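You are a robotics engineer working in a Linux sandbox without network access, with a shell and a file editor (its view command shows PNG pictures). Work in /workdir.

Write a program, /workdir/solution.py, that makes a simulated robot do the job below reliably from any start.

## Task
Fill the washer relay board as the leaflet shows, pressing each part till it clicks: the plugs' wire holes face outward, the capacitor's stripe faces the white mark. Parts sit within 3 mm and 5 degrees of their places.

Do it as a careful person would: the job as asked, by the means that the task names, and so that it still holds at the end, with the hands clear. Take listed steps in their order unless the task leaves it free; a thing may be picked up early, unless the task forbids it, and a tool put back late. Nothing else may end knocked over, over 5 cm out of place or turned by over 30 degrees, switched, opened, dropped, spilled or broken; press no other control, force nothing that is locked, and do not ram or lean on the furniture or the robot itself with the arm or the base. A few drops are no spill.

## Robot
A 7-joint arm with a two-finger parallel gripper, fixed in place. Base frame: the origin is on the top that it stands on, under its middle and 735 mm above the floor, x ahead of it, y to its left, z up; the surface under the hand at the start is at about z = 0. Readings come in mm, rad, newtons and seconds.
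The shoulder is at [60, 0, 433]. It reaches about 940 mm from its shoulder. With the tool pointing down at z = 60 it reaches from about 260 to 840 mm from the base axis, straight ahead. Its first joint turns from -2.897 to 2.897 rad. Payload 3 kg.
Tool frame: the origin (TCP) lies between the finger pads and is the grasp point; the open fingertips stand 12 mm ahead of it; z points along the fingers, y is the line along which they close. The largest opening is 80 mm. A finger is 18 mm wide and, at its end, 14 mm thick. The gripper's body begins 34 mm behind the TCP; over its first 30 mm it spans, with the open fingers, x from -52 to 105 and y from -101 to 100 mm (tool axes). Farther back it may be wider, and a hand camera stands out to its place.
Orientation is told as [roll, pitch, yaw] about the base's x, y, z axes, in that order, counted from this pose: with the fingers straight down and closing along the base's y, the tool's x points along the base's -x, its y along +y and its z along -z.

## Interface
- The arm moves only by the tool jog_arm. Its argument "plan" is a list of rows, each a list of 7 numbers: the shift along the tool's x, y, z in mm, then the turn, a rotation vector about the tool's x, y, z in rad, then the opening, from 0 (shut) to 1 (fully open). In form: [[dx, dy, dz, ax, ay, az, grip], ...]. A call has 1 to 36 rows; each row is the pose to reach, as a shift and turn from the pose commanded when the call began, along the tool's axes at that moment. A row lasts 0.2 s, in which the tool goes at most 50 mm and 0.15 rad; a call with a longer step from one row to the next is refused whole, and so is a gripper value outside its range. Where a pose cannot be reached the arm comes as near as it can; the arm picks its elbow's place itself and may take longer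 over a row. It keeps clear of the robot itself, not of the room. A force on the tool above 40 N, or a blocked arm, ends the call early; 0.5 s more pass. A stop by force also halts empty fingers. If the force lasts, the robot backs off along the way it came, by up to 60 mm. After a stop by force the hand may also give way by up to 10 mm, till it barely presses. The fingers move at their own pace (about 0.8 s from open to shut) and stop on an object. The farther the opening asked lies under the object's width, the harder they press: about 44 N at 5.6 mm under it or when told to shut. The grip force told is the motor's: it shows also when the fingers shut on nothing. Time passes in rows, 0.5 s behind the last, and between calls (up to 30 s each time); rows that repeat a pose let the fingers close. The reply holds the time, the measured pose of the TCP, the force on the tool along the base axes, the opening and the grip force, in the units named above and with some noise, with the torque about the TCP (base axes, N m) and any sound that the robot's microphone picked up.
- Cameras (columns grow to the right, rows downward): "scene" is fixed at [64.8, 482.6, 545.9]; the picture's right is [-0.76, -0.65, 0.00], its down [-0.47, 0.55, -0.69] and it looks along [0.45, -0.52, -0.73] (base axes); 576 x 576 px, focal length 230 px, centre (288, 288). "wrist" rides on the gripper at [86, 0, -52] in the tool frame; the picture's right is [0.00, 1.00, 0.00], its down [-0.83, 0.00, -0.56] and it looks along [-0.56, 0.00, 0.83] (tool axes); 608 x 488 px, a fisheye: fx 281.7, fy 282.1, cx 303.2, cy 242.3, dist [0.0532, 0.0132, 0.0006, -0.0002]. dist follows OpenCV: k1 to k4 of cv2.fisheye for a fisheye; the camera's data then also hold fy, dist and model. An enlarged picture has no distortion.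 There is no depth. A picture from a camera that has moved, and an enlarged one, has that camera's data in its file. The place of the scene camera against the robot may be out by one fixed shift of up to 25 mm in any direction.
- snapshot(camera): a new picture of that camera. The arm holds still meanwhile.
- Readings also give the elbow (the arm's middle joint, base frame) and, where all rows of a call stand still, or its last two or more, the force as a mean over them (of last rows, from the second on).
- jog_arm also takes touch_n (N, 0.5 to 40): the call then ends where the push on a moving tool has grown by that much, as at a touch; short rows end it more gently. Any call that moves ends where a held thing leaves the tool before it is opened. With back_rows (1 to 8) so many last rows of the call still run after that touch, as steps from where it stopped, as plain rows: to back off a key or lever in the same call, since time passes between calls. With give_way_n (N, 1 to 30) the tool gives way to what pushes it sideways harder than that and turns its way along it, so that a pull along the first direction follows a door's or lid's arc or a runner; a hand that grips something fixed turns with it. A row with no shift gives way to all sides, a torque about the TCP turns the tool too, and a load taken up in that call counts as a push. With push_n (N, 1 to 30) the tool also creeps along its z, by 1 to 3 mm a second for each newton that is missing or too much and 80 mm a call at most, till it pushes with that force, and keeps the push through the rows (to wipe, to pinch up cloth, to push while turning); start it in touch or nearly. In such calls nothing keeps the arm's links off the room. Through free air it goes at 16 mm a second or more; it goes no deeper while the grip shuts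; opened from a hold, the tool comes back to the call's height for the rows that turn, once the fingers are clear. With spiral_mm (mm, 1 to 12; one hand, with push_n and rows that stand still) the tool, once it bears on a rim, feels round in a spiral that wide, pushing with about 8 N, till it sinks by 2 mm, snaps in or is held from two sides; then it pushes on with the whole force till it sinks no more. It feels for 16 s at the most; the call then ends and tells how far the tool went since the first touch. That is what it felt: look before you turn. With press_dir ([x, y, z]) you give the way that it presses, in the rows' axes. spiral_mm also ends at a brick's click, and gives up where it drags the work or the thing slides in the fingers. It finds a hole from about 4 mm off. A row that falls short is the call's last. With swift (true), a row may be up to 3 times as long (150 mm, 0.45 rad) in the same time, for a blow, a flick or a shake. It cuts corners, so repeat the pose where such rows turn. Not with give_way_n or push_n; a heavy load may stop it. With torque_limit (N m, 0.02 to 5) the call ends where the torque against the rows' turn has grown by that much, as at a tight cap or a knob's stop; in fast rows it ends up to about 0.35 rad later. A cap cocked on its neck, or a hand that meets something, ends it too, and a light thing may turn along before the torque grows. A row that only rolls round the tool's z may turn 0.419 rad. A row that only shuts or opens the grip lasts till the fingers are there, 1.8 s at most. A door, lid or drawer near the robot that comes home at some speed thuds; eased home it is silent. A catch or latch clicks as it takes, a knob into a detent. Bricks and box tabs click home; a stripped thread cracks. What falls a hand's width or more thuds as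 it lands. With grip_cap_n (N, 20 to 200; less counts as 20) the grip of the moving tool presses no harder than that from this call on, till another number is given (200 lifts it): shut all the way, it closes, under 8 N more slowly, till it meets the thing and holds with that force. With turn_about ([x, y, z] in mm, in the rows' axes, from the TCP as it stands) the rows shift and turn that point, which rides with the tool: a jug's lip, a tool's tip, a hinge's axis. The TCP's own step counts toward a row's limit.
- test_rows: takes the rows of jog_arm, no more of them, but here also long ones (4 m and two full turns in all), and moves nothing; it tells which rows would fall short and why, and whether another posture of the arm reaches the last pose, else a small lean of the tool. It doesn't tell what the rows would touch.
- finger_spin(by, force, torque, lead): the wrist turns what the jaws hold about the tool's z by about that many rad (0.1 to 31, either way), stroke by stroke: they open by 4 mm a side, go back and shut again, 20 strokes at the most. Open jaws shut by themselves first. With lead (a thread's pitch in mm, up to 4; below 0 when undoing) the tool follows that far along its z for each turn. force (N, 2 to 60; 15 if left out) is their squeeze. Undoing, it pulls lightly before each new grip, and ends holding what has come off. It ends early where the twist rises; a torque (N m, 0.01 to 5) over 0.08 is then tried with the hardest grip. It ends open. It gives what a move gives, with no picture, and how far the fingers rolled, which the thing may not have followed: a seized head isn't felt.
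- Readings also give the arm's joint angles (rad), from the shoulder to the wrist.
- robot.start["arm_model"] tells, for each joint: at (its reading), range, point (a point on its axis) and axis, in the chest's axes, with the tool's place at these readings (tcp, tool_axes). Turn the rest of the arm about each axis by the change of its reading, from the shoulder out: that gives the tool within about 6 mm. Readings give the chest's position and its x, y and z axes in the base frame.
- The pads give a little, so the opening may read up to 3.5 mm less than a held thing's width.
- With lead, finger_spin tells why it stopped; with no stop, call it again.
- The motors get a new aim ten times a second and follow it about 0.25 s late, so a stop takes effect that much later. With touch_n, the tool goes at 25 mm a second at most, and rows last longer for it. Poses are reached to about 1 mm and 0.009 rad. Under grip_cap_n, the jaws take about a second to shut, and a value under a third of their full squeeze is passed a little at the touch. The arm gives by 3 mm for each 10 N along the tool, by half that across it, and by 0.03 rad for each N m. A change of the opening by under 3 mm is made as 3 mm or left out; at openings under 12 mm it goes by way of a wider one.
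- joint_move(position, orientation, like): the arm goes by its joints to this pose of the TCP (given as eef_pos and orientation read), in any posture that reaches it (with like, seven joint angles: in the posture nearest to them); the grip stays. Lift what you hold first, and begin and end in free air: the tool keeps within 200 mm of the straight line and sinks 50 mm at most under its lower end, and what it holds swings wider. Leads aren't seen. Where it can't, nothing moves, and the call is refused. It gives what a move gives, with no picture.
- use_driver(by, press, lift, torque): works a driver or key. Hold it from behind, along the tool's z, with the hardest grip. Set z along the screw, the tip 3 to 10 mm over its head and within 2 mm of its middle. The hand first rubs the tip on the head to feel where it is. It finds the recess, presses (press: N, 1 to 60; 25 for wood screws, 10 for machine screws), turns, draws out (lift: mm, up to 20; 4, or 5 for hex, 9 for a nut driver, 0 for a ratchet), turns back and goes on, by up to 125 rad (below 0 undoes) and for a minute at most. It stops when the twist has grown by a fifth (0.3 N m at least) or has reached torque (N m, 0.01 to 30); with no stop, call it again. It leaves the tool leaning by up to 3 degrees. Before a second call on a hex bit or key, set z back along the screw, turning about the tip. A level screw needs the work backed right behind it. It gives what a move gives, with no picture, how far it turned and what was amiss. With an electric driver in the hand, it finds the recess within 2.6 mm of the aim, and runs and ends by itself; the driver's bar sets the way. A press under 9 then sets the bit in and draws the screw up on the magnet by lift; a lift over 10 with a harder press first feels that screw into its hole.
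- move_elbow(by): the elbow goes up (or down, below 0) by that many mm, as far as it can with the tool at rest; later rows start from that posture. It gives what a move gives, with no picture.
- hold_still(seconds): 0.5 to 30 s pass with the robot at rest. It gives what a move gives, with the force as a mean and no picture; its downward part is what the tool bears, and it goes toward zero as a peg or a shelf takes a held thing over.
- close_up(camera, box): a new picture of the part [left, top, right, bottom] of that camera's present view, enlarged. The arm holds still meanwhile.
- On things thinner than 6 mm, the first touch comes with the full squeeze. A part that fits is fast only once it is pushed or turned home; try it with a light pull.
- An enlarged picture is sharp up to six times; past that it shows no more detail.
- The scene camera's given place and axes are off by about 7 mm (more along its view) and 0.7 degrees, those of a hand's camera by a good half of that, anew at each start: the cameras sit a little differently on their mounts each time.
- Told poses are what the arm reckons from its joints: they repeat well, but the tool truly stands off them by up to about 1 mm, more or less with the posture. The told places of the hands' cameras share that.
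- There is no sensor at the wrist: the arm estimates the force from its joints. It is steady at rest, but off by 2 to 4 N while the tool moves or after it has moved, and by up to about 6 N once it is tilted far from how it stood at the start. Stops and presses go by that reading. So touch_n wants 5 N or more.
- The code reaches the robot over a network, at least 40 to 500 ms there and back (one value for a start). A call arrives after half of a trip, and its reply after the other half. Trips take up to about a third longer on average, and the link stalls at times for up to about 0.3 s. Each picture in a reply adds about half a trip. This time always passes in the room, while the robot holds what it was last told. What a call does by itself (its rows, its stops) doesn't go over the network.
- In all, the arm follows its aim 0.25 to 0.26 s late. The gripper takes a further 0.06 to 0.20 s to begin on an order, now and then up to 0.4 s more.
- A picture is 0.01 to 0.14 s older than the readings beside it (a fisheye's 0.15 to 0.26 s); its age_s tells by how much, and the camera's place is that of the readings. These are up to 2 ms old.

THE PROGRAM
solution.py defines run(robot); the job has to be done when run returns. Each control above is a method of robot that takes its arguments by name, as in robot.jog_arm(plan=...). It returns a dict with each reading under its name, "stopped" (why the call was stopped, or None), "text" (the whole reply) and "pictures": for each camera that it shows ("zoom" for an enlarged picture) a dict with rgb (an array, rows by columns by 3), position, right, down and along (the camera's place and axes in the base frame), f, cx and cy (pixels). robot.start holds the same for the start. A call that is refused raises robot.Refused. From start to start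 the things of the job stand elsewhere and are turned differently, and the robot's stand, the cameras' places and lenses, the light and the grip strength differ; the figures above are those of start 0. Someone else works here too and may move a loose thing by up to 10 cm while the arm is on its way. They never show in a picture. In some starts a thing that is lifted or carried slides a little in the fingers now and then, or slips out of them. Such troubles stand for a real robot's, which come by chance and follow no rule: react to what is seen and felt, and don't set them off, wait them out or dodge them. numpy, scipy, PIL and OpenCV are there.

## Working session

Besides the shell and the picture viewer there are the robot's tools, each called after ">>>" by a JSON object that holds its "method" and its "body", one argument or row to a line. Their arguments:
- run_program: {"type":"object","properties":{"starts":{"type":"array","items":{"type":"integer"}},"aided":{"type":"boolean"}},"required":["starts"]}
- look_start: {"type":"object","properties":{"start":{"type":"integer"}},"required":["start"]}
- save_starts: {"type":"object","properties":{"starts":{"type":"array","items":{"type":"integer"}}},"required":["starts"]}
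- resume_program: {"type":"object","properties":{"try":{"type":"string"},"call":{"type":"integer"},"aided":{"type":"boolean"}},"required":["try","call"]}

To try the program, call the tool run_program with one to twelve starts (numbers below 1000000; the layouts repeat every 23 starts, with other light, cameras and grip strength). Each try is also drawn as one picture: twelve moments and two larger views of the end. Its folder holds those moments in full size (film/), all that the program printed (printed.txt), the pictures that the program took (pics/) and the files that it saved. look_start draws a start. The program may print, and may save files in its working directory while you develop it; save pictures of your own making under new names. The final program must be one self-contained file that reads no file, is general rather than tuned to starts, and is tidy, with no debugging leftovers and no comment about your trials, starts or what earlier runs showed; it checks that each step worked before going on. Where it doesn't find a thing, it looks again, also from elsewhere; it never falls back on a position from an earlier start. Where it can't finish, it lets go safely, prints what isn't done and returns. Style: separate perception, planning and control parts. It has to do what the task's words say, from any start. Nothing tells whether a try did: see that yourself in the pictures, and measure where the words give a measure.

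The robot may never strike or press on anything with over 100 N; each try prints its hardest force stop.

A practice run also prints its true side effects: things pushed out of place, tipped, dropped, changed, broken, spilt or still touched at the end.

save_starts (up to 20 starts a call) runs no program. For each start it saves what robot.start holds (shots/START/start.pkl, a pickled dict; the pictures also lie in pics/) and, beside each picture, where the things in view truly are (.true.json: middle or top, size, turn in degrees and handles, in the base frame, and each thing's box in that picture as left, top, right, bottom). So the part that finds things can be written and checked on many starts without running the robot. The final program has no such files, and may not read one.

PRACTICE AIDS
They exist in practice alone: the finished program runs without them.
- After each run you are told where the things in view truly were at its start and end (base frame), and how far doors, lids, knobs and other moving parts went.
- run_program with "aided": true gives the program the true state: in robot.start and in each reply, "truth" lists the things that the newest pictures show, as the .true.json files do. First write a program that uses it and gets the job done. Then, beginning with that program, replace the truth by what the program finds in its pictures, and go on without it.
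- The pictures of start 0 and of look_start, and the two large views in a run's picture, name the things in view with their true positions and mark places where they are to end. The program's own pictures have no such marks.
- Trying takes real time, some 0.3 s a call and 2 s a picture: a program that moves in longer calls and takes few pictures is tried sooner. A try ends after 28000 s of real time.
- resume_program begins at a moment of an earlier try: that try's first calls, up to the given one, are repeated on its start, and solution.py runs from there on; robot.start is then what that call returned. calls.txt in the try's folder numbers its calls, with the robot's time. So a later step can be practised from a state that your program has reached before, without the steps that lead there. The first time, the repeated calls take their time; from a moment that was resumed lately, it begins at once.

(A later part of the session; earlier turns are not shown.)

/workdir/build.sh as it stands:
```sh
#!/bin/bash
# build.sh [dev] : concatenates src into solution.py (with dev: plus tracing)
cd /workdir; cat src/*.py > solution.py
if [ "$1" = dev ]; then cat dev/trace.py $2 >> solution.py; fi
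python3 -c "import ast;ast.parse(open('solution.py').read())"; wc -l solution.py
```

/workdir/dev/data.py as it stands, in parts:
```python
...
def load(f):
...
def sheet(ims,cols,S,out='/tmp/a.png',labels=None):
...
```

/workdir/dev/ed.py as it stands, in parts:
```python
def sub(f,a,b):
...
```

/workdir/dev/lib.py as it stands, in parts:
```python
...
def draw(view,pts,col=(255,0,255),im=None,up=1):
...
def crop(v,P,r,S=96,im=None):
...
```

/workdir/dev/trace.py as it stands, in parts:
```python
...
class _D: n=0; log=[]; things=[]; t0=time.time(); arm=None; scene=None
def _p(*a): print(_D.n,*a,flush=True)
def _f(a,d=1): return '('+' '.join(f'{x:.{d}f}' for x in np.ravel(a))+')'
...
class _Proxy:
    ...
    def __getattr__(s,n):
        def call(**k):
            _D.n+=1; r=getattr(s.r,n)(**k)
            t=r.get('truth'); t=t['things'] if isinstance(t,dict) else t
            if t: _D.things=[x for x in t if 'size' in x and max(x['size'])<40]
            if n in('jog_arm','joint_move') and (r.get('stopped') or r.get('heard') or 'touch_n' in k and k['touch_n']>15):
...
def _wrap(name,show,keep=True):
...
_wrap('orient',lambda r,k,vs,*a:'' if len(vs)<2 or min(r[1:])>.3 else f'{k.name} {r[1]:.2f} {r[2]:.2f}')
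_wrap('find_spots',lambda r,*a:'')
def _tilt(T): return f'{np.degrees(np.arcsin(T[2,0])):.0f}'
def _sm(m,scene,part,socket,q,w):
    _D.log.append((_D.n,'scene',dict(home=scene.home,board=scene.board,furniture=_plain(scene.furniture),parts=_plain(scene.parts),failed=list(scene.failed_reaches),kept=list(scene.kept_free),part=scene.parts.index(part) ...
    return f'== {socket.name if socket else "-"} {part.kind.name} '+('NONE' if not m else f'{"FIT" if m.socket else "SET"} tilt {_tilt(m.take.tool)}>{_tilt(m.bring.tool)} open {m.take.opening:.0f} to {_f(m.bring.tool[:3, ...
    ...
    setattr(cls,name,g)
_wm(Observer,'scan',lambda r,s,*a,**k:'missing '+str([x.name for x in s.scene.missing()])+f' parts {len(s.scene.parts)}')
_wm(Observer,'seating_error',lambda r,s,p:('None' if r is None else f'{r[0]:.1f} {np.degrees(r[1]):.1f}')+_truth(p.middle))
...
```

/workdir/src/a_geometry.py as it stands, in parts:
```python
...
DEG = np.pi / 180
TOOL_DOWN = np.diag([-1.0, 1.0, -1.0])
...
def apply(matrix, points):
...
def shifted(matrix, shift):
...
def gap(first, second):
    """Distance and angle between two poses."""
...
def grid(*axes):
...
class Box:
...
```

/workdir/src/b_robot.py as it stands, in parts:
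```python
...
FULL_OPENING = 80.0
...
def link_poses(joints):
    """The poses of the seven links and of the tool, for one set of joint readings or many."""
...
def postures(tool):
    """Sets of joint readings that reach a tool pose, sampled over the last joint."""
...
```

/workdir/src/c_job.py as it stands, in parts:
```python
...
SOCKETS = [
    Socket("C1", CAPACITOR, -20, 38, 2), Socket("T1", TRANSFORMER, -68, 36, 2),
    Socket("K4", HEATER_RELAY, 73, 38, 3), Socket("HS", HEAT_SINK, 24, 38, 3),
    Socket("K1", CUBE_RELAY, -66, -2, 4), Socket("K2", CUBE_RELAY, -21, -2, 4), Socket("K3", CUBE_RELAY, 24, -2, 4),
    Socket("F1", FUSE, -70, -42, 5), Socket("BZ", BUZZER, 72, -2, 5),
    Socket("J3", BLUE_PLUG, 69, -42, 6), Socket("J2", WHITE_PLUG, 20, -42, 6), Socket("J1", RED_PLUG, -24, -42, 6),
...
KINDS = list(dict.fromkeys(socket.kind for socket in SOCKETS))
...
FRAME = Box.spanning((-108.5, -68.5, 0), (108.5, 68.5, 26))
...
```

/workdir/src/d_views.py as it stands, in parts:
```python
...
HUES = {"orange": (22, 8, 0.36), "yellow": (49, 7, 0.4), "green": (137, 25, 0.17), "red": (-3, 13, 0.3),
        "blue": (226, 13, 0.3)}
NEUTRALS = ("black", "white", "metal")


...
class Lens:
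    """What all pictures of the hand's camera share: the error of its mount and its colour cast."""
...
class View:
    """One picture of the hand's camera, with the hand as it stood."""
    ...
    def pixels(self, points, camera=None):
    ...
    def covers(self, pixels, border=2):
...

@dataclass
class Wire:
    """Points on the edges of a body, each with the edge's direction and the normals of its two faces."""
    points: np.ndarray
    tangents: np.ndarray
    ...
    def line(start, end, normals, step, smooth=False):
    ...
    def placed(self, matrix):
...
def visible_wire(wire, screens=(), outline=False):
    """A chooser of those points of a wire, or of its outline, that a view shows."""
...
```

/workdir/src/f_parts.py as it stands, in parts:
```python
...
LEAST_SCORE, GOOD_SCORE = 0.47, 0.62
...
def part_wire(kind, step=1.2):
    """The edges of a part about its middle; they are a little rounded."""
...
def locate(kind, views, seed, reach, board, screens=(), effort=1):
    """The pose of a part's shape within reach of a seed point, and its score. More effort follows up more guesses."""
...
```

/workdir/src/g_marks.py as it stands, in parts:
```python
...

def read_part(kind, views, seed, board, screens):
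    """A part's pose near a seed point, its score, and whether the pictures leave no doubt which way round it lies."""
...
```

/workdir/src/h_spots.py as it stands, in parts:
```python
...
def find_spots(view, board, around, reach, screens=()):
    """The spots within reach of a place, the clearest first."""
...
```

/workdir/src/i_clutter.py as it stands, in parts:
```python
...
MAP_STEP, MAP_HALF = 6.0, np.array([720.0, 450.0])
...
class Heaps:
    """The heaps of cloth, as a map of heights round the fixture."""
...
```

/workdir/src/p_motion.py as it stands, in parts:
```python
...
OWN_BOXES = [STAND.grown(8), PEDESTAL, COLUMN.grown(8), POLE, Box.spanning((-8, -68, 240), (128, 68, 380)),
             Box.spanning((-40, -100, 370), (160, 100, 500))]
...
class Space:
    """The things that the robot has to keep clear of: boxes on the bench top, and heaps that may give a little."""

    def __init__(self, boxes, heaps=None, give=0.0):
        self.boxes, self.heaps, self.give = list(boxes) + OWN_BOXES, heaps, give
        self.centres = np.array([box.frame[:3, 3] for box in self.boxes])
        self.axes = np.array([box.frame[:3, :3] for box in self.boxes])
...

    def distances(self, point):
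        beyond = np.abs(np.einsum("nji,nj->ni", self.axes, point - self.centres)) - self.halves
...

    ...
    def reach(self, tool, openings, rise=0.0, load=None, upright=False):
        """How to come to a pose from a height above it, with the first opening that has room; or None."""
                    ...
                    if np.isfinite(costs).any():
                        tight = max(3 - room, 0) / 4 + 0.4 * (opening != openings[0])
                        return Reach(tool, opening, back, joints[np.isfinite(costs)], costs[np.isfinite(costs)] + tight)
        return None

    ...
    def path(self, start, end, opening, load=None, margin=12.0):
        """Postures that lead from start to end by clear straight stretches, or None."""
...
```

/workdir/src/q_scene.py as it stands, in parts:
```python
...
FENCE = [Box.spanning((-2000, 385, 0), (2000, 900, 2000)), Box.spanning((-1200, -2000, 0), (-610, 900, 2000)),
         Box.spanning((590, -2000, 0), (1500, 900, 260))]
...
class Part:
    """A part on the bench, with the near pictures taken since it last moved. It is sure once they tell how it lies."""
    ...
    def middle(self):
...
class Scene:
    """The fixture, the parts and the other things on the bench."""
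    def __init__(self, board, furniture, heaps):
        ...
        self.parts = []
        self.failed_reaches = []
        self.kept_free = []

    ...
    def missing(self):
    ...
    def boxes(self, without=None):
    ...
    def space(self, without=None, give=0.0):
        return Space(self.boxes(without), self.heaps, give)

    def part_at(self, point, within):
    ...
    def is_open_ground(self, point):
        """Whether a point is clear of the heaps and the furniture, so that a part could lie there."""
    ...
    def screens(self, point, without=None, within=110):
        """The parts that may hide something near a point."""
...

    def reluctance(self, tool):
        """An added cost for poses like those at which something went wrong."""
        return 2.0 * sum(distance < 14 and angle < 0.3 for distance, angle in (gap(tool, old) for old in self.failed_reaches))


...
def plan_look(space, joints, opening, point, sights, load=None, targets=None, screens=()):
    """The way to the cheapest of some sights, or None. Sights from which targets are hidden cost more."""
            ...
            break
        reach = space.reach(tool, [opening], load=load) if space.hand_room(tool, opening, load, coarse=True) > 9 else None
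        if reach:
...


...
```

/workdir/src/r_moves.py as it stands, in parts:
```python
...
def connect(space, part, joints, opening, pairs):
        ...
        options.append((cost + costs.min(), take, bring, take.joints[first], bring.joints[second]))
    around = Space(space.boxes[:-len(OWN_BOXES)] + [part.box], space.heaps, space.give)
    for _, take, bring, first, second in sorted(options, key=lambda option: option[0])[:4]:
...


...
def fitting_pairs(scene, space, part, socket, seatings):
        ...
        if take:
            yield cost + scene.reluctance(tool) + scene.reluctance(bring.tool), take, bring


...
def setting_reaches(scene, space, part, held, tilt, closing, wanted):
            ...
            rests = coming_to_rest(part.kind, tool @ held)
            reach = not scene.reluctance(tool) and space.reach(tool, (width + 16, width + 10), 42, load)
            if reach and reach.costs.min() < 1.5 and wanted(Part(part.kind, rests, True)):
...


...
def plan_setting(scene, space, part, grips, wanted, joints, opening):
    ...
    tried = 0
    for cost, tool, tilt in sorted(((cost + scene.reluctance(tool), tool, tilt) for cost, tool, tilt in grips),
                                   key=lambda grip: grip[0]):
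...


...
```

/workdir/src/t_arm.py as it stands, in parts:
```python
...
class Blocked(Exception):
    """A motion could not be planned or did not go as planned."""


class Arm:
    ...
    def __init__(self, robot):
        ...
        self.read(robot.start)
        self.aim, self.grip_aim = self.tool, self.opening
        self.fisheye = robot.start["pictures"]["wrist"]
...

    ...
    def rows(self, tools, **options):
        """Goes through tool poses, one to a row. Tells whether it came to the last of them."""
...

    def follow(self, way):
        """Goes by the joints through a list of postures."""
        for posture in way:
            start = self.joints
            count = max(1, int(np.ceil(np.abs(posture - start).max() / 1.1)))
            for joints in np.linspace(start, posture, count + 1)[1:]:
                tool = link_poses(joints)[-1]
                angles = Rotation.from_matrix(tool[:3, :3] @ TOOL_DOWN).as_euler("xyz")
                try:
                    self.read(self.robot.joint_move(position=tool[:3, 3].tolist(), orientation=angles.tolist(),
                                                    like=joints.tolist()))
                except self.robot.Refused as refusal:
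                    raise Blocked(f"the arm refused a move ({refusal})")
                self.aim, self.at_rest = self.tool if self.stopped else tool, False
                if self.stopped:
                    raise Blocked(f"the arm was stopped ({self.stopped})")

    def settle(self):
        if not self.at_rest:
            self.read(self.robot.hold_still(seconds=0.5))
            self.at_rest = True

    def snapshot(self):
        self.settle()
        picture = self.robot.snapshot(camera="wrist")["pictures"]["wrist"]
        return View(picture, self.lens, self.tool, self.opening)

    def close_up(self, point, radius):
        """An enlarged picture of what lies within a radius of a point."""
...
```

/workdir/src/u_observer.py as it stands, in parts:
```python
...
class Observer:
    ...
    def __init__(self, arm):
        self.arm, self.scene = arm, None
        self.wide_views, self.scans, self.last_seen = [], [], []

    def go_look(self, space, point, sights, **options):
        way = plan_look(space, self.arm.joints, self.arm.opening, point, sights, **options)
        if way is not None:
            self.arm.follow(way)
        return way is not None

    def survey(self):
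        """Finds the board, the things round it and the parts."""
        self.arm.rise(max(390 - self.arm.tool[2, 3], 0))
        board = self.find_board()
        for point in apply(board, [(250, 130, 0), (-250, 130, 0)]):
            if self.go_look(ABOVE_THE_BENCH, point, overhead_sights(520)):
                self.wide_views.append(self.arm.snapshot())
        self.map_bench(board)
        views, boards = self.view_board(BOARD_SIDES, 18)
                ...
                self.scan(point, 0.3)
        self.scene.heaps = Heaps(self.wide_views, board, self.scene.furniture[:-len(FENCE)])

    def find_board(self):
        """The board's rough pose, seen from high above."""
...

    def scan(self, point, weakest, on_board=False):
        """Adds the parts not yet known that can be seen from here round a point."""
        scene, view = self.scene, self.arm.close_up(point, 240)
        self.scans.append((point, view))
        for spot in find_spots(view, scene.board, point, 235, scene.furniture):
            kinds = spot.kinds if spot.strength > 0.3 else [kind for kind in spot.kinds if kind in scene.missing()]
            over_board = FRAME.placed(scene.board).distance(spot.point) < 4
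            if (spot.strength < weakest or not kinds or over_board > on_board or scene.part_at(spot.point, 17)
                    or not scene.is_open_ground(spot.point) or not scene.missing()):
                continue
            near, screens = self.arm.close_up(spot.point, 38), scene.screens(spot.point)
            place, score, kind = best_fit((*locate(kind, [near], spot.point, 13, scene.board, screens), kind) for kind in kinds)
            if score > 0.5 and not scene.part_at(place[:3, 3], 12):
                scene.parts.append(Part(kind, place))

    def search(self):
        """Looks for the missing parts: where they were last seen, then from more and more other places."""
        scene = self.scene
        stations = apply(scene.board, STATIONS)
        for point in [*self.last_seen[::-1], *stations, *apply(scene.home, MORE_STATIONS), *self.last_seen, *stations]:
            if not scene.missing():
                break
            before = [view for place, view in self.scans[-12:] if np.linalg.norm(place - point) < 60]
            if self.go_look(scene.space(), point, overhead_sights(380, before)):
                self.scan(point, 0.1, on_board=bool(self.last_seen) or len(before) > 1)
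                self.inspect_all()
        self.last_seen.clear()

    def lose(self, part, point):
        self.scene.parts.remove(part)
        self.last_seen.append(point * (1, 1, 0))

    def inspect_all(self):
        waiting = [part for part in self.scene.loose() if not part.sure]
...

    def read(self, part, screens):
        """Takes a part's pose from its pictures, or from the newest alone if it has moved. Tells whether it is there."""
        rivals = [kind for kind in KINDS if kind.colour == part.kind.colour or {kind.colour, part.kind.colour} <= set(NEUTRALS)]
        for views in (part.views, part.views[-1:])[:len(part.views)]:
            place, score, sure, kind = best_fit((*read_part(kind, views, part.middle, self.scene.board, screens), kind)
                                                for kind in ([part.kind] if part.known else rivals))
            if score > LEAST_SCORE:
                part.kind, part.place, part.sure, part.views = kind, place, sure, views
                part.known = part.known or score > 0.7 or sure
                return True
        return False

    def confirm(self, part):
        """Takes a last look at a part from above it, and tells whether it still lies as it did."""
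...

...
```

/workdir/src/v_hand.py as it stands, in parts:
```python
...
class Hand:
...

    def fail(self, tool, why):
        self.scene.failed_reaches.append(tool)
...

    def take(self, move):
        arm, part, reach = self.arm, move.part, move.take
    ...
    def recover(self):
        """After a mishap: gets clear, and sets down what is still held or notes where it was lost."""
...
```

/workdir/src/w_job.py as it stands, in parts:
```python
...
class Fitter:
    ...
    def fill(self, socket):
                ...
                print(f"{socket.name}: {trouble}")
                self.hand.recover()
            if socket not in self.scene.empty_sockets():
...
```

```bash
cd /workdir; head -42 runs/015_start133/printed.txt | cut -c1-170; sed -n '108,135p' runs/015_start133/calls.txt | cut -c1-200
```

```text
5 fit_board 0.72 (-5.9 2.1 -9.1)(0.2 -0.0 1.8) 
11 find_leaflet (410.7 78.1 0.0) tilt 0 yaw -107.2 
16 fit_board 0.70 (-5.2 -7.0 -7.5)(-0.2 0.0 -0.0) 
19 fit_board 0.69 (-10.9 -4.9 -6.7)(0.1 0.2 -0.0) 
24 fit_board 0.69 (-1.0 -2.6 -7.0)(0.0 -0.0 -0.0) 
30 fit_board 0.68 (-7.4 -1.1 -8.3)(0.3 -0.1 0.0) 
30 calibrate (-1.380 -0.534 -8.102 0.001 0.001 0.001) (229.9 385.0 0.0) tilt 0 yaw -90.3 worst 0.19 
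30 find_leaflet (411.5 76.2 0.0) tilt 0 yaw -107.3 
46 scan missing ['capacitor', 'heater relay', 'cube relay', 'fuse carrier', 'blue plug', 'red plug'] parts 7
64 scan missing ['blue plug'] parts 16
67 read_part heater relay v[67] 0.87 (259.5 94.8 21.0) tilt 0 yaw -179.8 | true heater re d(-0.5 -0.2 1.0) tilt 0 yaw 0.0 
71 read_part heater relay v[67, 71] 0.91 SURE (259.8 94.9 20.7) tilt 0 yaw 180.0 | true heater re d(-0.2 -0.1 0.7) tilt 0 yaw 0.0 
74 read_part heat sink 0.38 
74 read_part cube relay v[74] 0.97 (294.0 177.5 16.9) tilt 91 yaw 88.4 | true cube rela d(-0.0 -1.5 -0.1) tilt 90 yaw -1.0 
74 read_part buzzer v[74] 0.66 (296.2 178.6 17.0) tilt 81 yaw -0.4 | true cube rela d(2.2 -0.4 -0.0) tilt 90 yaw -1.0 
74 read_part white plug v[74] 0.60 (294.7 180.2 16.8) tilt 96 yaw -59.1 | true cube rela d(0.7 1.2 -0.2) tilt 90 yaw -1.0 
78 orient cube relay 0.00 9.00 
78 read_part cube relay v[74, 78] 0.88 (294.0 178.2 16.2) tilt 90 yaw 178.4 | true cube rela d(-0.0 -0.8 -0.8) tilt 90 yaw -1.0 
82 read_part cube relay v[74, 78, 82] 0.88 SURE (293.6 178.2 16.3) tilt 90 yaw -1.8 | true cube rela d(-0.4 -0.8 -0.7) tilt 90 yaw -1.0 
85 read_part capacitor v[85] 0.91 (282.9 241.6 16.8) tilt 90 yaw 18.0 | true can capac d(-0.1 -0.4 -1.2) tilt 90 yaw -69.0 
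85 read_part blue plug v[85] 0.59 (286.1 236.8 20.5) tilt 90 yaw 101.6 | true can capac d(3.1 -5.2 2.5) tilt 90 yaw -69.0 
89 read_part capacitor v[85, 89] 0.80 SURE (282.9 241.7 17.6) tilt 90 yaw 17.9 | true can capac d(-0.1 -0.3 -0.4) tilt 90 yaw -69.0 
95 read_part fuse carrier v[95] 0.94 (171.7 113.3 14.5) tilt 90 yaw -89.3 | true fuse carr d(0.7 -0.7 -0.5) tilt 90 yaw 90.0 
100 read_part fuse carrier v[95, 100] 0.91 SURE (171.8 113.6 14.2) tilt 90 yaw -90.1 | true fuse carr d(0.8 -0.4 -0.8) tilt 90 yaw 90.0 
105 read_part red plug v[105] 0.96 (223.7 52.3 15.6) tilt 97 yaw -56.8 | true red termi d(0.7 0.3 -0.4) tilt 90 yaw -57.0 
109 orient red plug 0.90 0.00 
109 read_part red plug v[105, 109] 0.83 SURE (222.9 52.3 15.8) tilt 90 yaw -56.5 | true red termi d(-0.1 0.3 -0.2) tilt 90 yaw -57.0 
C1: the arm refused a move (it found no way there; nothing moved)
115 read_part heat sink 0.39 
115 read_part cube relay 0.39 
115 read_part buzzer 0.28 
115 read_part white plug 0.38 
119 read_part heat sink 0.22 [15s]
119 read_part cube relay 0.35 [4s]
119 read_part buzzer 0.25 [3s]
119 read_part white plug 0.29 [5s]
119 read_part heat sink 0.07 
119 read_part cube relay 0.14 
119 read_part buzzer 0.14 
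119 read_part white plug 0.13 
C1: the arm refused a move (it found no way there; nothing moved)
C1: the arm refused a move (it found no way there; nothing moved)
108 166.1 s hold_still
109 166.1 s close_up
110 169.5 s joint_move
111 171.1 s joint_move
112 173.4 s joint_move
113 174.5 s hold_still
114 174.5 s close_up
115 178.2 s joint_move
116 179.9 s joint_move
117 181.0 s hold_still
118 181.1 s close_up
```

```bash
cd /workdir && cat >> dev/lib.py <<'E'
import json,os
def rundir(r): return r if os.path.isdir(r) else sorted(glob.glob(f'/workdir/runs/*{r}'))[-1]
class Trace:
    def __init__(s,r):
        s.dir=rundir(r); d=pickle.load(open(s.dir+'/trace.pkl','rb')); s.log=d['log']; s.h=d['heaps']; s.pics=None
    def heaps(s):
        H=Heaps.__new__(Heaps); H.to_map,H.heights=s.h
        free=np.arange(0,330,MAP_STEP)>=H.heights[...,None]; free[0,0,0]=False
        H.distances=np.float32(np.where(free,ndimage.distance_transform_edt(free)-.5,.5-ndimage.distance_transform_edt(~free))*MAP_STEP); return H
    def picture(s,d):
        if s.pics is None: s.pics=[(f,json.load(open(f))) for f in sorted(glob.glob(s.dir+'/pics/*.json')) if 'true' not in f]
        f=min(s.pics,key=lambda p:np.abs(np.subtract(p[1]['position'],d['told'][:3,3])).sum()+10*np.abs(np.subtract(p[1]['along'],d['told'][:3,2])).sum()+abs(p[1].get('f',0)-d['focal'][0]))[0]
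        return cv2.imread(f[:-5]+'.png')[...,::-1].copy()
    def un(s,x):
        if isinstance(x,tuple):
            if x[0]=='View':
                v=View.__new__(View); vars(v).update(x[1]); v.lens=Lens(); v.lens.error,v.lens.balance=x[1]['lens']; v.layers={}; v.rgb=s.picture(x[1]); return v
            if x[0]=='Kind': return KINDS[x[1]]
            if x[0]=='Socket': return SOCKETS[x[1]]
            if x[0]=='Box': return Box(x[1],x[2])
            if x[0]=='Part': return Part(**{k:(s.un(v) if k!='views' else []) for k,v in x[1].items()})
        if isinstance(x,list): return [s.un(y) for y in x]
        return x
    def calls(s,name,n=None): return [(e[0],s.un(e[2]),s.un(e[3])) for e in s.log if e[1]==name and (n is None or e[0] in np.ravel(n))]
    def scene(s,n):
        d=[e[2] for e in s.log if e[1]=='scene' and e[0]<=n][-1]
        S=Scene(d['home'],[],s.heaps()); S.board=d['board']; S.furniture=s.un(d['furniture']); S.parts=s.un(d['parts']); S.failed_reaches=d['failed']; S.kept_free=d['kept']
        return S,S.parts[d['part']],s.un(d['socket']),d['q'],d['w']
def show_fit(v,kind,T,S=200,r=28): return crop(v,T[:3,3],r,S,draw(v,apply(T,visible_wire(part_wire(kind))(v,T).points)))
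E
cat > /tmp/t.py <<'E'
exec(open('/workdir/dev/lib.py').read())
tr=Trace('015_start133'); ims=[];lab=[]
fs=sorted(glob.glob(tr.dir+'/pics/*.png')); 
L=[f for f in fs if 33<int(os.path.basename(f)[:3])<66]
sheet([cv2.imread(f)[...,::-1] for f in L],8,170,labels=[os.path.basename(f)[:3] for f in L])
for n,a,r in tr.calls('find_spots'): print(n,a[2])
E
python3 /tmp/t.py
```

```text
34 [211.232 675.131   0.   ]
50 [208.586  95.137   0.   ]
```

View /tmp/a.png

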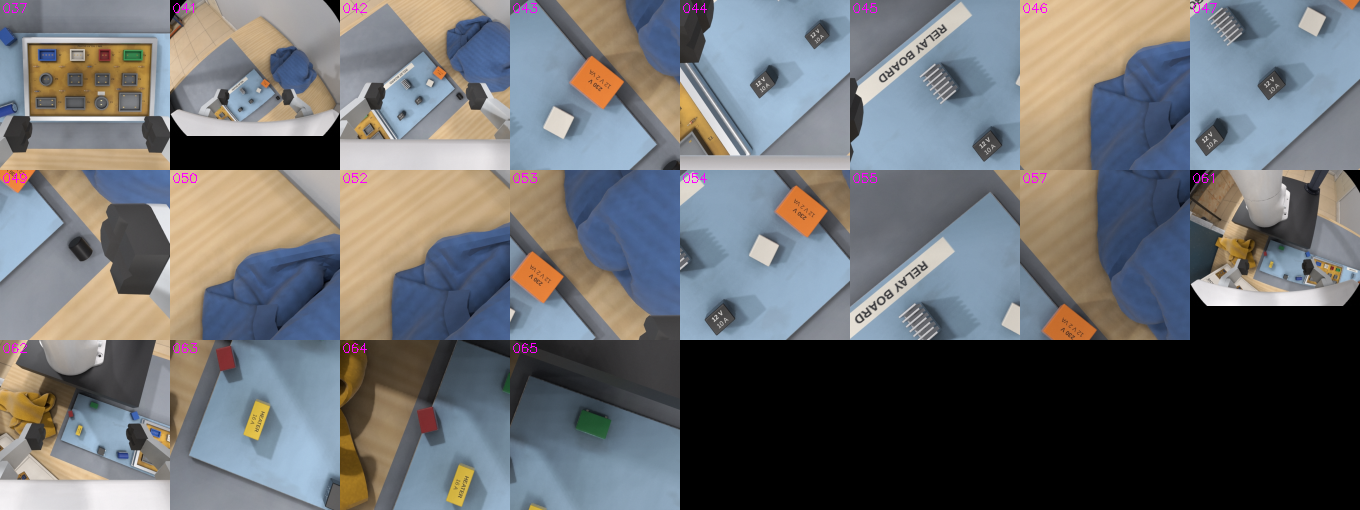

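```bash
cd /workdir && python3 - <<'E'
exec(open('dev/ed.py').read())
s=open('src/t_arm.py').read()
a=s.index('    def follow(self, way):'); b=s.index('    def settle(self):')
s=s[:a]+'''    def follow(self, way):
        """Goes by the joints through a list of postures."""
        for posture in way:
            self.swing(self.joints, posture)
            distance, angle = gap(self.tool, link_poses(posture)[-1])
            if self.stopped or distance > 6 or angle > 4 * DEG:
                raise Blocked(f"the arm didn't get there ({self.stopped or 'out of reach'})", link_poses(way[-1])[-1])

    def swing(self, start, end):
        """Goes from posture to posture. A long or refused stretch is halved, and a short one is gone by rows."""
        span, tool = np.abs(end - start).max(), link_poses(end)[-1]
        if span < 1.1:
            angles = Rotation.from_matrix(tool[:3, :3] @ TOOL_DOWN).as_euler("xyz")
            try:
                self.read(self.robot.joint_move(position=tool[:3, 3].tolist(), orientation=angles.tolist(), like=end.tolist()))
                self.aim, self.at_rest = self.tool if self.stopped else tool, False
                return
            except self.robot.Refused:
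                if span < 0.2:
                    self.line(tool)
                    return
        self.swing(start, (start + end) / 2)
        if not self.stopped:
            self.swing((start + end) / 2, end)

'''+s[b:]
s=s.replace('''    """A motion could not be planned or did not go as planned."""
''','''    """A motion could not be planned or did not go as planned; a pose of the tool may be to blame."""

    def __init__(self, why, tool=None):
        super().__init__(why)
        self.tool = tool
''').replace('self.aim, self.grip_aim = self.tool, self.opening','self.aim, self.grip_aim = self.tool, FULL_OPENING')
open('src/t_arm.py','w').write(s)

sub('p_motion.py','''    def __init__(self, boxes, heaps=None, give=0.0):
        self.boxes, self.heaps, self.give = list(boxes) + OWN_BOXES, heaps, give
''','''    def __init__(self, boxes, heaps=None, give=0.0, mishaps=()):
        self.things, self.heaps, self.give, self.mishaps = list(boxes), heaps, give, list(mishaps)
        self.boxes = self.things + OWN_BOXES
''')
sub('p_motion.py','''    def distances(self, point):''','''    def including(self, boxes):
        return Space(self.things + boxes, self.heaps, self.give, self.mishaps)

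    def reluctance(self, tool):
        """An added cost for poses like those at which something went wrong."""
        return 2.0 * sum(distance < 14 + 50 * (old[2, 3] > 90) and angle < 0.3
                         for old in self.mishaps for distance, angle in [gap(tool, old)])

    def distances(self, point):''')
sub('p_motion.py','''0.4 * (opening != openings[0])
''','''0.4 * (opening != openings[0]) + self.reluctance(tool)
                        tight += self.reluctance(shifted(tool, back)) if rise else 0
''')
sub('q_scene.py','''        return Space(self.boxes(without), self.heaps, give)''','''        return Space(self.boxes(without), self.heaps, give, self.mishaps)''')
sub('q_scene.py','self.failed_reaches = []','self.mishaps = []')
s=open('src/q_scene.py').read(); a=s.index('\n    def reluctance'); b=s.index('\n\n@dataclass\nclass Sight'); open('src/q_scene.py','w').write(s[:a]+s[b:])
sub('r_moves.py','Space(space.boxes[:-len(OWN_BOXES)] + [part.box], space.heaps, space.give)','space.including([part.box])')
sub('r_moves.py','yield cost + scene.reluctance(tool) + scene.reluctance(bring.tool), take, bring','yield cost, take, bring')
sub('r_moves.py','reach = not scene.reluctance(tool) and space.reach(','reach = space.reach(')
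sub('r_moves.py','cost + scene.reluctance(tool), tool, tilt','cost + space.reluctance(tool), tool, tilt')
s=open('src/v_hand.py').read()
a=s.index('    def fail('); b=s.index('    def take(')
s=s[:a]+s[b:]
import re
s=re.sub(r'self\.fail\(([\w.]+), (f".*")\)',r'raise Blocked(\2, \1)',s)
open('src/v_hand.py','w').write(s)
sub('w_job.py','''                self.hand.recover()''','''                self.scene.mishaps += [] if trouble.tool is None else [trouble.tool]
                self.hand.recover()''')

s=open('src/u_observer.py').read()
a=s.index('    def go_look('); b=s.index('    def survey(')
s=s[:a]+'''    def go_look(self, space, point, sights, **options):
        """Goes to one of some sights. Tells whether that could be done."""
        for _ in range(3):
            way = plan_look(space, self.arm.joints, self.arm.opening, point, sights, **options)
            if way is None:
                break
            try:
                self.arm.follow(way)
                return True
            except Blocked as trouble:
                space.mishaps.append(trouble.tool)
        return False

'''+s[b:]
a=s.index('    def scan('); b=s.index('    def search(')
s=s[:a]+'''    def scan(self, point, weakest, on_board=False):
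        """Notes what could be a missing part among the things that are seen from here round a point."""
        scene, view, near = self.scene, self.arm.close_up(point, 240), []
        self.scans.append((point, view))
        for spot in find_spots(view, scene.board, point, 235, scene.furniture):
            kinds = [kind for kind in spot.kinds if kind in scene.missing()]
            over_board = FRAME.placed(scene.board).distance(spot.point) < 4
            if (spot.strength < weakest or not kinds or over_board > on_board or scene.part_at(spot.point, 17)
                    or not scene.is_open_ground(spot.point)):
                continue
            around = spot.point + grid((-24, 24), (-24, 24), [0])
            views = [view for view in near if view.covers(view.pixels(around)).all()][:1] or [self.arm.close_up(spot.point, 45)]
            near += views
            for kind in kinds:
                place, score = locate(kind, views, spot.point, 13, scene.board, scene.screens(spot.point))
                if score > LEAST_SCORE:
                    self.sightings.append((score, Part(kind, place)))

    def take_up_sightings(self):
        """Adds the likeliest sightings of missing parts to the scene, and checks them from near by."""
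        scene = self.scene
        self.sightings.sort(key=lambda sighting: -sighting[0])
        while True:
            for sighting in list(self.sightings):
                if sighting[1].kind in scene.missing() and not scene.part_at(sighting[1].middle, 14):
                    scene.parts.append(sighting[1])
                    self.sightings.remove(sighting)
            count = len(scene.parts)
            self.inspect_all()
            if len(scene.parts) == count:
                return self.sightings.clear()

'''+s[b:]
s=s.replace('''len(before) > 1)
                self.inspect_all()
''','''len(before) > 1)
                self.take_up_sightings()
''').replace("self.wide_views, self.scans, self.last_seen = [], [], []","self.wide_views, self.scans, self.sightings, self.last_seen = [], [], [], []")
s=s.replace('''self.scene.furniture[:-len(FENCE)])
''','''self.scene.furniture[:-len(FENCE)])
        self.take_up_sightings()
''')
s=s.replace('''        self.last_seen.append(point * (1, 1, 0))''','''        self.last_seen += [point * (1, 1, 0)] * part.known''')
a=s.index('    def read('); b=s.index('    def confirm(')
s=s[:a]+'''    def read(self, part, screens):
        """Takes a part's pose from its pictures, or from the newest alone if it has moved. Tells whether it is there."""
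        board = self.scene.board
        for views in (part.views, part.views[-1:])[:len(part.views)]:
            place, score, sure = read_part(part.kind, views, part.middle, board, screens)
            if score > LEAST_SCORE and (part.known or score > 0.8 or not any(
                    locate(kind, views[-2:], place[:3, 3], 5, board, screens)[1] > score + 0.05 for kind in rivals(part.kind))):
                part.place, part.sure, part.views, part.known = place, sure, views, part.known or sure
                return True
        return False

'''+s[b:]
open('src/u_observer.py','w').write(s)
sub('g_marks.py','''def read_part(''','''def rivals(kind):
    """The other kinds that a kind could be mistaken for."""
    return [other for other in KINDS if other is not kind
            and (other.colour == kind.colour or not {kind.colour, other.colour} & set(HUES))]


def read_part(''')
sub('d_views.py','''NEUTRALS = ("black", "white", "metal")
''','')
sub('/workdir/dev/trace.py','failed=list(scene.failed_reaches)','failed=list(scene.mishaps)')
sub('/workdir/dev/lib.py','S.failed_reaches=','S.mishaps=')
sub('/workdir/dev/trace.py','''            _D.n+=1; r=getattr(s.r,n)(**k)
''','''            try: r=getattr(s.r,n)(**k)
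            except s.Refused as e: _p('    REFUSED',n,str(e)[:60],_f(_D.obs.arm.joints,2),'>',_f(k.get('like',[0]),2),_f(k.get('position',[0]),0)); raise
            _D.n+=1
''')
sub('/workdir/dev/trace.py',"""'missing '+str([x.name for x in s.scene.missing()])+f' parts {len(s.scene.parts)}')""","""' '.join(f'{p.kind.name[:6]}:{c:.2f}{_f(p.middle[:2],0)}' for c,p in s.sightings if c>.55))""")
sub('/workdir/dev/trace.py',"_wrap('find_spots'","_wrap('locate',lambda r,*a,**k:'')\n_wrap('find_spots'")
E
./build.sh dev
```

```text
2533 solution.py
```

>>> {"method": "run_program", "body": {
  "starts": [120,133],
  "aided": true
}}

```text
start 120: the program ran to its end; ended at 1658 s after 1057 calls; force stops 0; side effects: none; picture: runs/016_start120/film.png
truly, at the start (base frame, mm): small transformer middle [213.0, 174.0, 22.0], turned 176.0 degrees; can capacitor middle [249.0, -300.0, 18.0], turned -13.0 degrees; heat sink middle [198.0, 110.0, 22.0], turned 0.0 degrees; heater relay middle [170.0, -400.0, 16.0], turned -131.0 degrees; cube relay middle [298.0, 137.0, 17.0], turned 129.0 degrees; cube relay middle [254.0, 138.0, 17.0], turned 107.0 degrees; cube relay middle [280.0, -374.0, 17.0], turned -2.0 degrees; fuse carrier middle [222.0, -367.0, 15.0], turned -25.0 degrees; red terminal plug middle [263.0, -446.0, 16.0], turned 88.0 degrees; blue terminal plug middle [268.0, -243.0, 16.0], turned 170.0 degrees; washer relay board middle [230.0, -115.0, 22.0], turned -90.0 degrees; relay fixture plate middle [230.0, -115.0, 13.0], turned -90.0 degrees
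truly, at the end (base frame, mm): small transformer middle [266.0, -47.0, 35.0], turned -90.0 degrees; can capacitor middle [268.0, -95.0, 37.0], turned -178.0 degrees; heat sink middle [268.0, -139.0, 35.0], turned 90.0 degrees; heater relay middle [268.0, -188.0, 33.0], turned -90.0 degrees; cube relay middle [228.0, -139.0, 33.0], turned 90.0 degrees; cube relay middle [228.0, -49.0, 33.0], turned -91.0 degrees; cube relay middle [228.0, -94.0, 33.0], turned -90.0 degrees; round buzzer middle [228.0, -187.0, 30.0], turned 0.0 degrees; fuse carrier middle [188.0, -45.0, 31.0], turned -90.0 degrees; red terminal plug middle [188.0, -91.0, 32.0], turned -90.0 degrees; white terminal plug middle [188.0, -135.0, 32.0], turned -90.0 degrees; blue terminal plug middle [188.0, -184.0, 32.0], turned -90.0 degrees; washer relay board middle [230.0, -115.0, 22.0], turned -90.0 degrees; relay fixture plate middle [230.0, -115.0, 13.0], turned -90.0 degrees
ard 0.68 (0.3 -0.0 0.1)(-0.4 0.1 -0.0) 
968     jog_arm {'touch_n': 8.0} [188.3, -135.8, 45.1] F [1.5, 1.0, -0.5] w 17.4 ow 10: the force on the tool changed by as much as was asked  
969     jog_arm {'touch_n': 29.0} [188.8, -135.6, 43.7] F [1.5, 1.7, -3.1] w 17.4 ow 12: the force on the tool changed by as much as was asked snap 
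969 press -0.2 off (0.3 -0.0)
974 seating_error 0.7 0.2 | true white ter d(-0.2 -0.3 -0.5) tilt 0 yaw -90.0
974 plan_move == J1 red plug SET tilt 0>0 open 33 to (198 -370 23) 
980 relocate red plug 0.95 d(-0.4 -1.4 0.0) 0.7 
987 locate_held red plug 0.91 d(0.0 -0.0 0.0)(0.0 -0.3 -0.0) | true red termi d(-1.0 -1.7 0.1) tilt 90 yaw 89.0 
989     jog_arm {'touch_n': 6} [198.3, -370.0, 23.0] F [1.6, 1.2, -1.1] w 18.2 row 6: the force on the tool changed by as much as was asked  
995 read_part red plug v[995] 0.86 (198.0 -369.1 15.5) tilt 90 yaw -90.3 | true red termi d(-1.0 -0.1 -0.5) tilt 90 yaw 89.0 
999 orient red plug 0.89 0.00 
999 read_part red plug v[995, 999] 0.74 SURE (198.5 -368.7 15.5) tilt 90 yaw 88.9 | true red termi d(-0.5 0.3 -0.5) tilt 90 yaw 89.0 
999 plan_move == J1 red plug SET tilt -30>47 open 27 to (190 -370 27) 
1006 relocate red plug 0.87 d(-1.0 -0.8 0.0) 0.4 
1016 locate_held red plug 0.83 d(-0.1 0.0 -0.1)(-0.0 0.4 0.0) | true red termi d(-0.2 -0.3 -0.5) tilt 13 yaw 89.0 
1018     jog_arm {'touch_n': 6} [189.4, -370.3, 26.4] F [-0.2, -0.8, 1.4] w 12.2 row 6: the force on the tool changed by as much as was asked  
1024 read_part red plug v[1024] 0.83 (195.4 -370.5 18.5) tilt 0 yaw -91.2 | true red termi d(-0.6 -0.5 -0.5) tilt 0 yaw 89.0 
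1030 read_part red plug v[1024, 1030] 0.85 SURE (195.8 -370.3 18.5) tilt 0 yaw 88.0 | true red termi d(-0.2 -0.3 -0.5) tilt 0 yaw 89.0 
1030 plan_move == J1 red plug FIT tilt -30>-30 open 27 to (188 -91 45) 
1034 relocate red plug 0.82 d(1.3 0.5 0.0) 0.6 
1046 locate_held red plug 0.72 d(-0.0 -0.1 -0.0)(0.0 -0.0 -0.0) | true red termi d(-1.4 -1.0 -0.3) tilt 1 yaw -90.0 
1047 fit_board 0.75 (0.6 0.4 0.3)(0.1 -0.3 0.0) 
1050     jog_arm {'touch_n': 8.0} [188.0, -91.8, 48.5] F [0.4, 1.0, -1.4] w 12.5 row 8: the force on the tool changed by as much as was asked  
1051     jog_arm {'push_n': 28} [187.3, -91.9, 44.6] F [0.2, 3.9, -1.4] w 12.5 in row 4: it sank and bears again, or is held from two sides snap [-0.5, -0.4, -3.5]
1051 press -0.2 off (-1.1 -0.1)
1056 seating_error -0.1 0.1 | true red termi d(0.0 -0.3 -0.5) tilt 0 yaw -90.0
The board is filled.
1056 real 3932 robot 1657.3

start 133: the program ran to its end; ended at 1037 s after 750 calls; force stops 0; side effects: none; picture: runs/016_start133/film.png
truly, at the start (base frame, mm): small transformer middle [239.0, 712.0, 22.0], turned -169.0 degrees; can capacitor middle [283.0, 242.0, 18.0], turned -69.0 degrees; heat sink middle [198.0, 610.0, 22.0], turned 0.0 degrees; heater relay middle [260.0, 95.0, 20.0], turned 0.0 degrees; cube relay middle [294.0, 179.0, 17.0], turned -1.0 degrees; fuse carrier middle [171.0, 114.0, 15.0], turned 90.0 degrees; red terminal plug middle [223.0, 52.0, 16.0], turned -57.0 degrees; blue terminal plug middle [158.0, 248.0, 16.0], turned -142.0 degrees; relay board leaflet middle [505.0, 49.0, 133.0], turned -107.0 degrees; yellow towel middle [259.0, -87.0, 24.0], its own corners [[277.0, -3.0, 3.0], [333.0, -93.0, 5.0], [291.0, -237.0, 13.0], [282.0, -22.0, 40.0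]], 24% lying open
truly, at the end (base frame, mm): small transformer middle [266.0, 453.0, 35.0], turned 90.0 degrees; can capacitor middle [268.0, 405.0, 37.0], turned -180.0 degrees; heat sink middle [268.0, 361.0, 35.0], turned -90.0 degrees; heater relay middle [268.0, 312.0, 33.0], turned 90.0 degrees; cube relay middle [228.0, 451.0, 33.0], turned 90.0 degrees; cube relay middle [228.0, 406.0, 33.0], turned 90.0 degrees; cube relay middle [228.0, 361.0, 33.0], turned -90.0 degrees; round buzzer middle [228.0, 313.0, 30.0], turned -35.0 degrees; fuse carrier middle [188.0, 455.0, 31.0], turned 90.0 degrees; red terminal plug middle [188.0, 409.0, 32.0], turned -90.0 degrees; white terminal plug middle [188.0, 365.0, 32.0], turned -90.0 degrees; blue terminal plug middle [188.0, 316.0, 32.0], turned -90.0 degrees; washer relay board middle [230.0, 385.0, 22.0], turned -90.0 degrees; relay fixture plate middle [230.0, 385.0, 13.0], turned -90.0 degrees
8 365 42) 
650 relocate white plug 0.88 d(-0.1 0.2 0.0) 0.2 
660 locate_held white plug 0.81 d(-0.3 -0.0 -0.3)(-0.0 0.3 0.0) | true white ter d(0.2 0.2 0.0) tilt 1 yaw -90.0 
661 fit_board 0.78 (-0.2 -0.0 -0.3)(-0.0 0.0 -0.1) 
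664     jog_arm {'touch_n': 8.0} [188.4, 365.7, 43.0] F [0.1, 0.4, 1.3] w 17.3 ow 11: the force on the tool changed by as much as was asked  
665     jog_arm {'touch_n': 29.0} [188.3, 365.3, 41.8] F [-1.0, -1.4, 1.9] w 17.3 ow 12: the force on the tool changed by as much as was asked snap 
665 press 0.6 off (0.4 -0.1)
670 seating_error -0.3 0.2 | true white ter d(-0.1 -0.9 -0.5) tilt 0 yaw -90.0
670 plan_move == J1 red plug SET tilt 28>28 open 27 to (20 371 17) 
676 relocate red plug 0.97 d(0.1 0.1 0.0) 0.3 
684 locate_held red plug 0.69 d(-0.8 0.0 0.6)(-0.0 2.1 0.0) | true red termi d(0.4 0.3 -0.4) tilt 90 yaw -56.0 
692 read_part red plug v[692] 0.94 (19.7 372.1 6.5) tilt 90 yaw -56.1 | true red termi d(-0.3 0.1 -0.5) tilt 90 yaw -56.0 
698 orient red plug 0.88 0.00 
698 read_part red plug v[692, 698] 0.93 SURE (19.8 372.0 6.5) tilt 90 yaw -56.4 | true red termi d(-0.2 -0.0 -0.5) tilt 90 yaw -56.0 
698 plan_move == J1 red plug SET tilt -30>47 open 27 to (27 406 18) 
705 relocate red plug 0.97 d(-0.9 -0.6 0.0) 0.0 
715 locate_held red plug 0.80 d(0.0 0.0 0.0)(0.0 -0.2 0.0) | true red termi d(-0.2 0.2 1.5) tilt 13 yaw -56.0 
717     jog_arm {'touch_n': 6} [27.3, 406.0, 19.1] F [-1.6, -1.3, 3.3] w 12.2 row 6: the force on the tool changed by as much as was asked  
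723 read_part red plug v[723] 0.94 (21.9 403.4 9.5) tilt 0 yaw 124.3 | true red termi d(-0.1 0.4 -0.5) tilt 0 yaw -56.0 
729 read_part red plug v[723, 729] 0.92 SURE (22.1 403.1 9.5) tilt 0 yaw -56.8 | true red termi d(0.1 0.1 -0.5) tilt 0 yaw -56.0 
729 plan_move == J1 red plug FIT tilt 0>0 open 27 to (188 409 42) 
733 relocate red plug 0.97 d(0.1 0.1 0.0) 0.4 
740 locate_held red plug 0.93 d(-0.0 -0.0 -0.0)(0.0 0.3 -0.0) | true red termi d(0.6 -0.6 0.2) tilt 0 yaw -90.0 
741 fit_board 0.79 (-0.4 0.1 -0.0)(0.1 -0.0 0.0) 
744     jog_arm {'touch_n': 8.0} [188.0, 409.8, 45.2] F [-1.7, -1.4, 1.4] w 12.2 row 9: the force on the tool changed by as much as was asked  
745     jog_arm {'push_n': 28} [188.7, 409.3, 42.2] F [-2.8, -1.8, 1.1] w 12.2 in row 4: it sank and bears again, or is held from two sides snap [0.6, -0.6, -3.0]
745 press 0.5 off (0.8 -0.2)
750 seating_error -0.4 0.1 | true red termi d(0.1 0.1 -0.5) tilt 0 yaw -90.0
The board is filled.
750 real 1734 robot 1036.5
```

```bash
cd /workdir; cp -r src /workdir/src_v1; cat > dev/sum.sh <<'E'
#!/bin/bash
# compact summary of a traced run
for r in "$@"; do d=$(ls -d /workdir/runs/*$r | tail -1); echo "## $d"; grep -E "plan_move|^[A-Z]|REFUSED|real|slide|stroke" $d/printed.txt | sed -E 's/plan_move == //; s/ open [0-9]+//; s/ tilt / /' | cut -c1-${W:-130}; done
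E
chmod +x dev/sum.sh; dev/sum.sh 016_start120; grep -E "seating_error|press |face_stripe" runs/016_start120/printed.txt | cut -c1-100 | awk '{printf "%s ; ", $0} END{print ""}' | sed -E 's/\| true[^;]*tilt//g'
```

```text
## /workdir/runs/016_start120
267 C1 capacitor SET -30>47 to (435 -107 19) 
299 C1 capacitor FIT 0>0 to (268 -96 42) 
328 T1 transformer FIT -12>-12 to (266 -48 44) 
352 K4 heater relay SET -30>47 to (85 -436 16) 
386 K4 heater relay FIT 0>0 to (267 -189 42) 
407 HS heat sink SET -27>-27 to (441 18 17) 
417     REFUSED joint_move it found no way there; nothing moved (0.42 0.78 -0.15 2.50 -2.46 -0.41 -0.37) > (0.01 0.65 0.19 2.51 -1
444 HS heat sink FIT 0>0 to (268 -140 46) 
HS: the heat sink isn't seen between the fingers
473 HS heat sink FIT 0>0 to (268 -140 42) 
495 K1 cube relay SET -30>47 to (435 84 18) 
525 K1 cube relay FIT 0>0 to (228 -50 42) 
548 K2 cube relay SET -30>47 to (83 -423 18) 
581 K2 cube relay FIT 0>0 to (228 -95 42) 
604 K3 cube relay SET -30>47 to (357 132 18) 
635 K3 cube relay FIT 0>0 to (228 -140 42) 
658 F1 fuse carrier SET -30>47 to (102 -391 16) 
689 F1 fuse carrier FIT -30>-30 to (188 -45 45) 
714 BZ buzzer SET -27>-27 to (440 -42 17) [3s]
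745 BZ buzzer FIT 0>0 to (227 -188 42) 
807 J3 blue plug SET 0>0 to (440 -102 14) 
830 J3 blue plug SET -30>47 to (463 -96 18) 
862 J3 blue plug FIT 0>0 to (187 -184 42) 
887 J2 white plug SET 14>14 to (351 139 16) 
922 J2 white plug SET -30>47 to (352 148 18) 
950 J2 white plug FIT 12>12 to (188 -135 44) 
974 J1 red plug SET 0>0 to (198 -370 23) 
999 J1 red plug SET -30>47 to (190 -370 27) 
1030 J1 red plug FIT -30>-30 to (188 -91 45) 
The board is filled.
1056 real 3932 robot 1657.3
282 face_stripe 0.85 turned 85 yaw -130  ; 290 face_stripe 0.89 turned 135 yaw -131  ; 293 face_stripe 0.51 turned 138 yaw -135  ; 299 face_stripe 0.57 turned 137 yaw -131  ; 312 face_stripe 0.69 turned 90 yaw -0  ; 318 press -1.6 off (0.6 0.1) ; 328 seating_error 0.2 0.5  0 yaw -178.0 ; 347 press 0.1 off (0.2 -0.2) ; 352 seating_error 0.3 0.3  0 yaw -91.0 ; 402 press -0.3 off (0.3 -0.3) ; 407 seating_error 0.9 0.2  0 yaw -90.0 ; 490 press -0.2 off (0.1 -0.6) ; 495 seating_error 0.2 0.4  0 yaw 90.0 ; 543 press -3.7 off (-4.1 0.3) ; 548 seating_error 0.1 0.4  0 yaw -91.0 ; 599 press 0.1 off (-0.5 0.1) ; 604 seating_error 0.2 0.2  0 yaw -90.0 ; 653 press -0.2 off (-0.4 -0.1) ; 658 seating_error -0.4 0.2  0 yaw 90.0 ; 709 press -0.4 off (-0.2 -0.0) ; 714 seating_error 0.3 0.1  0 yaw -90.0 ; 762 press -0.8 off (-0.3 -0.5) ; 767 seating_error -0.5 0.1  0 yaw 0.0 ; 882 press 0.1 off (-0.4 -0.1) ; 887 seating_error -0.2 0.5  0 yaw -90.0 ; 969 press -0.2 off (0.3 -0.0) ; 974 seating_error 0.7 0.2  0 yaw -90.0 ; 1051 press -0.2 off (-1.1 -0.1) ; 1056 seating_error -0.1 0.1  0 yaw -90.0 ; 
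```

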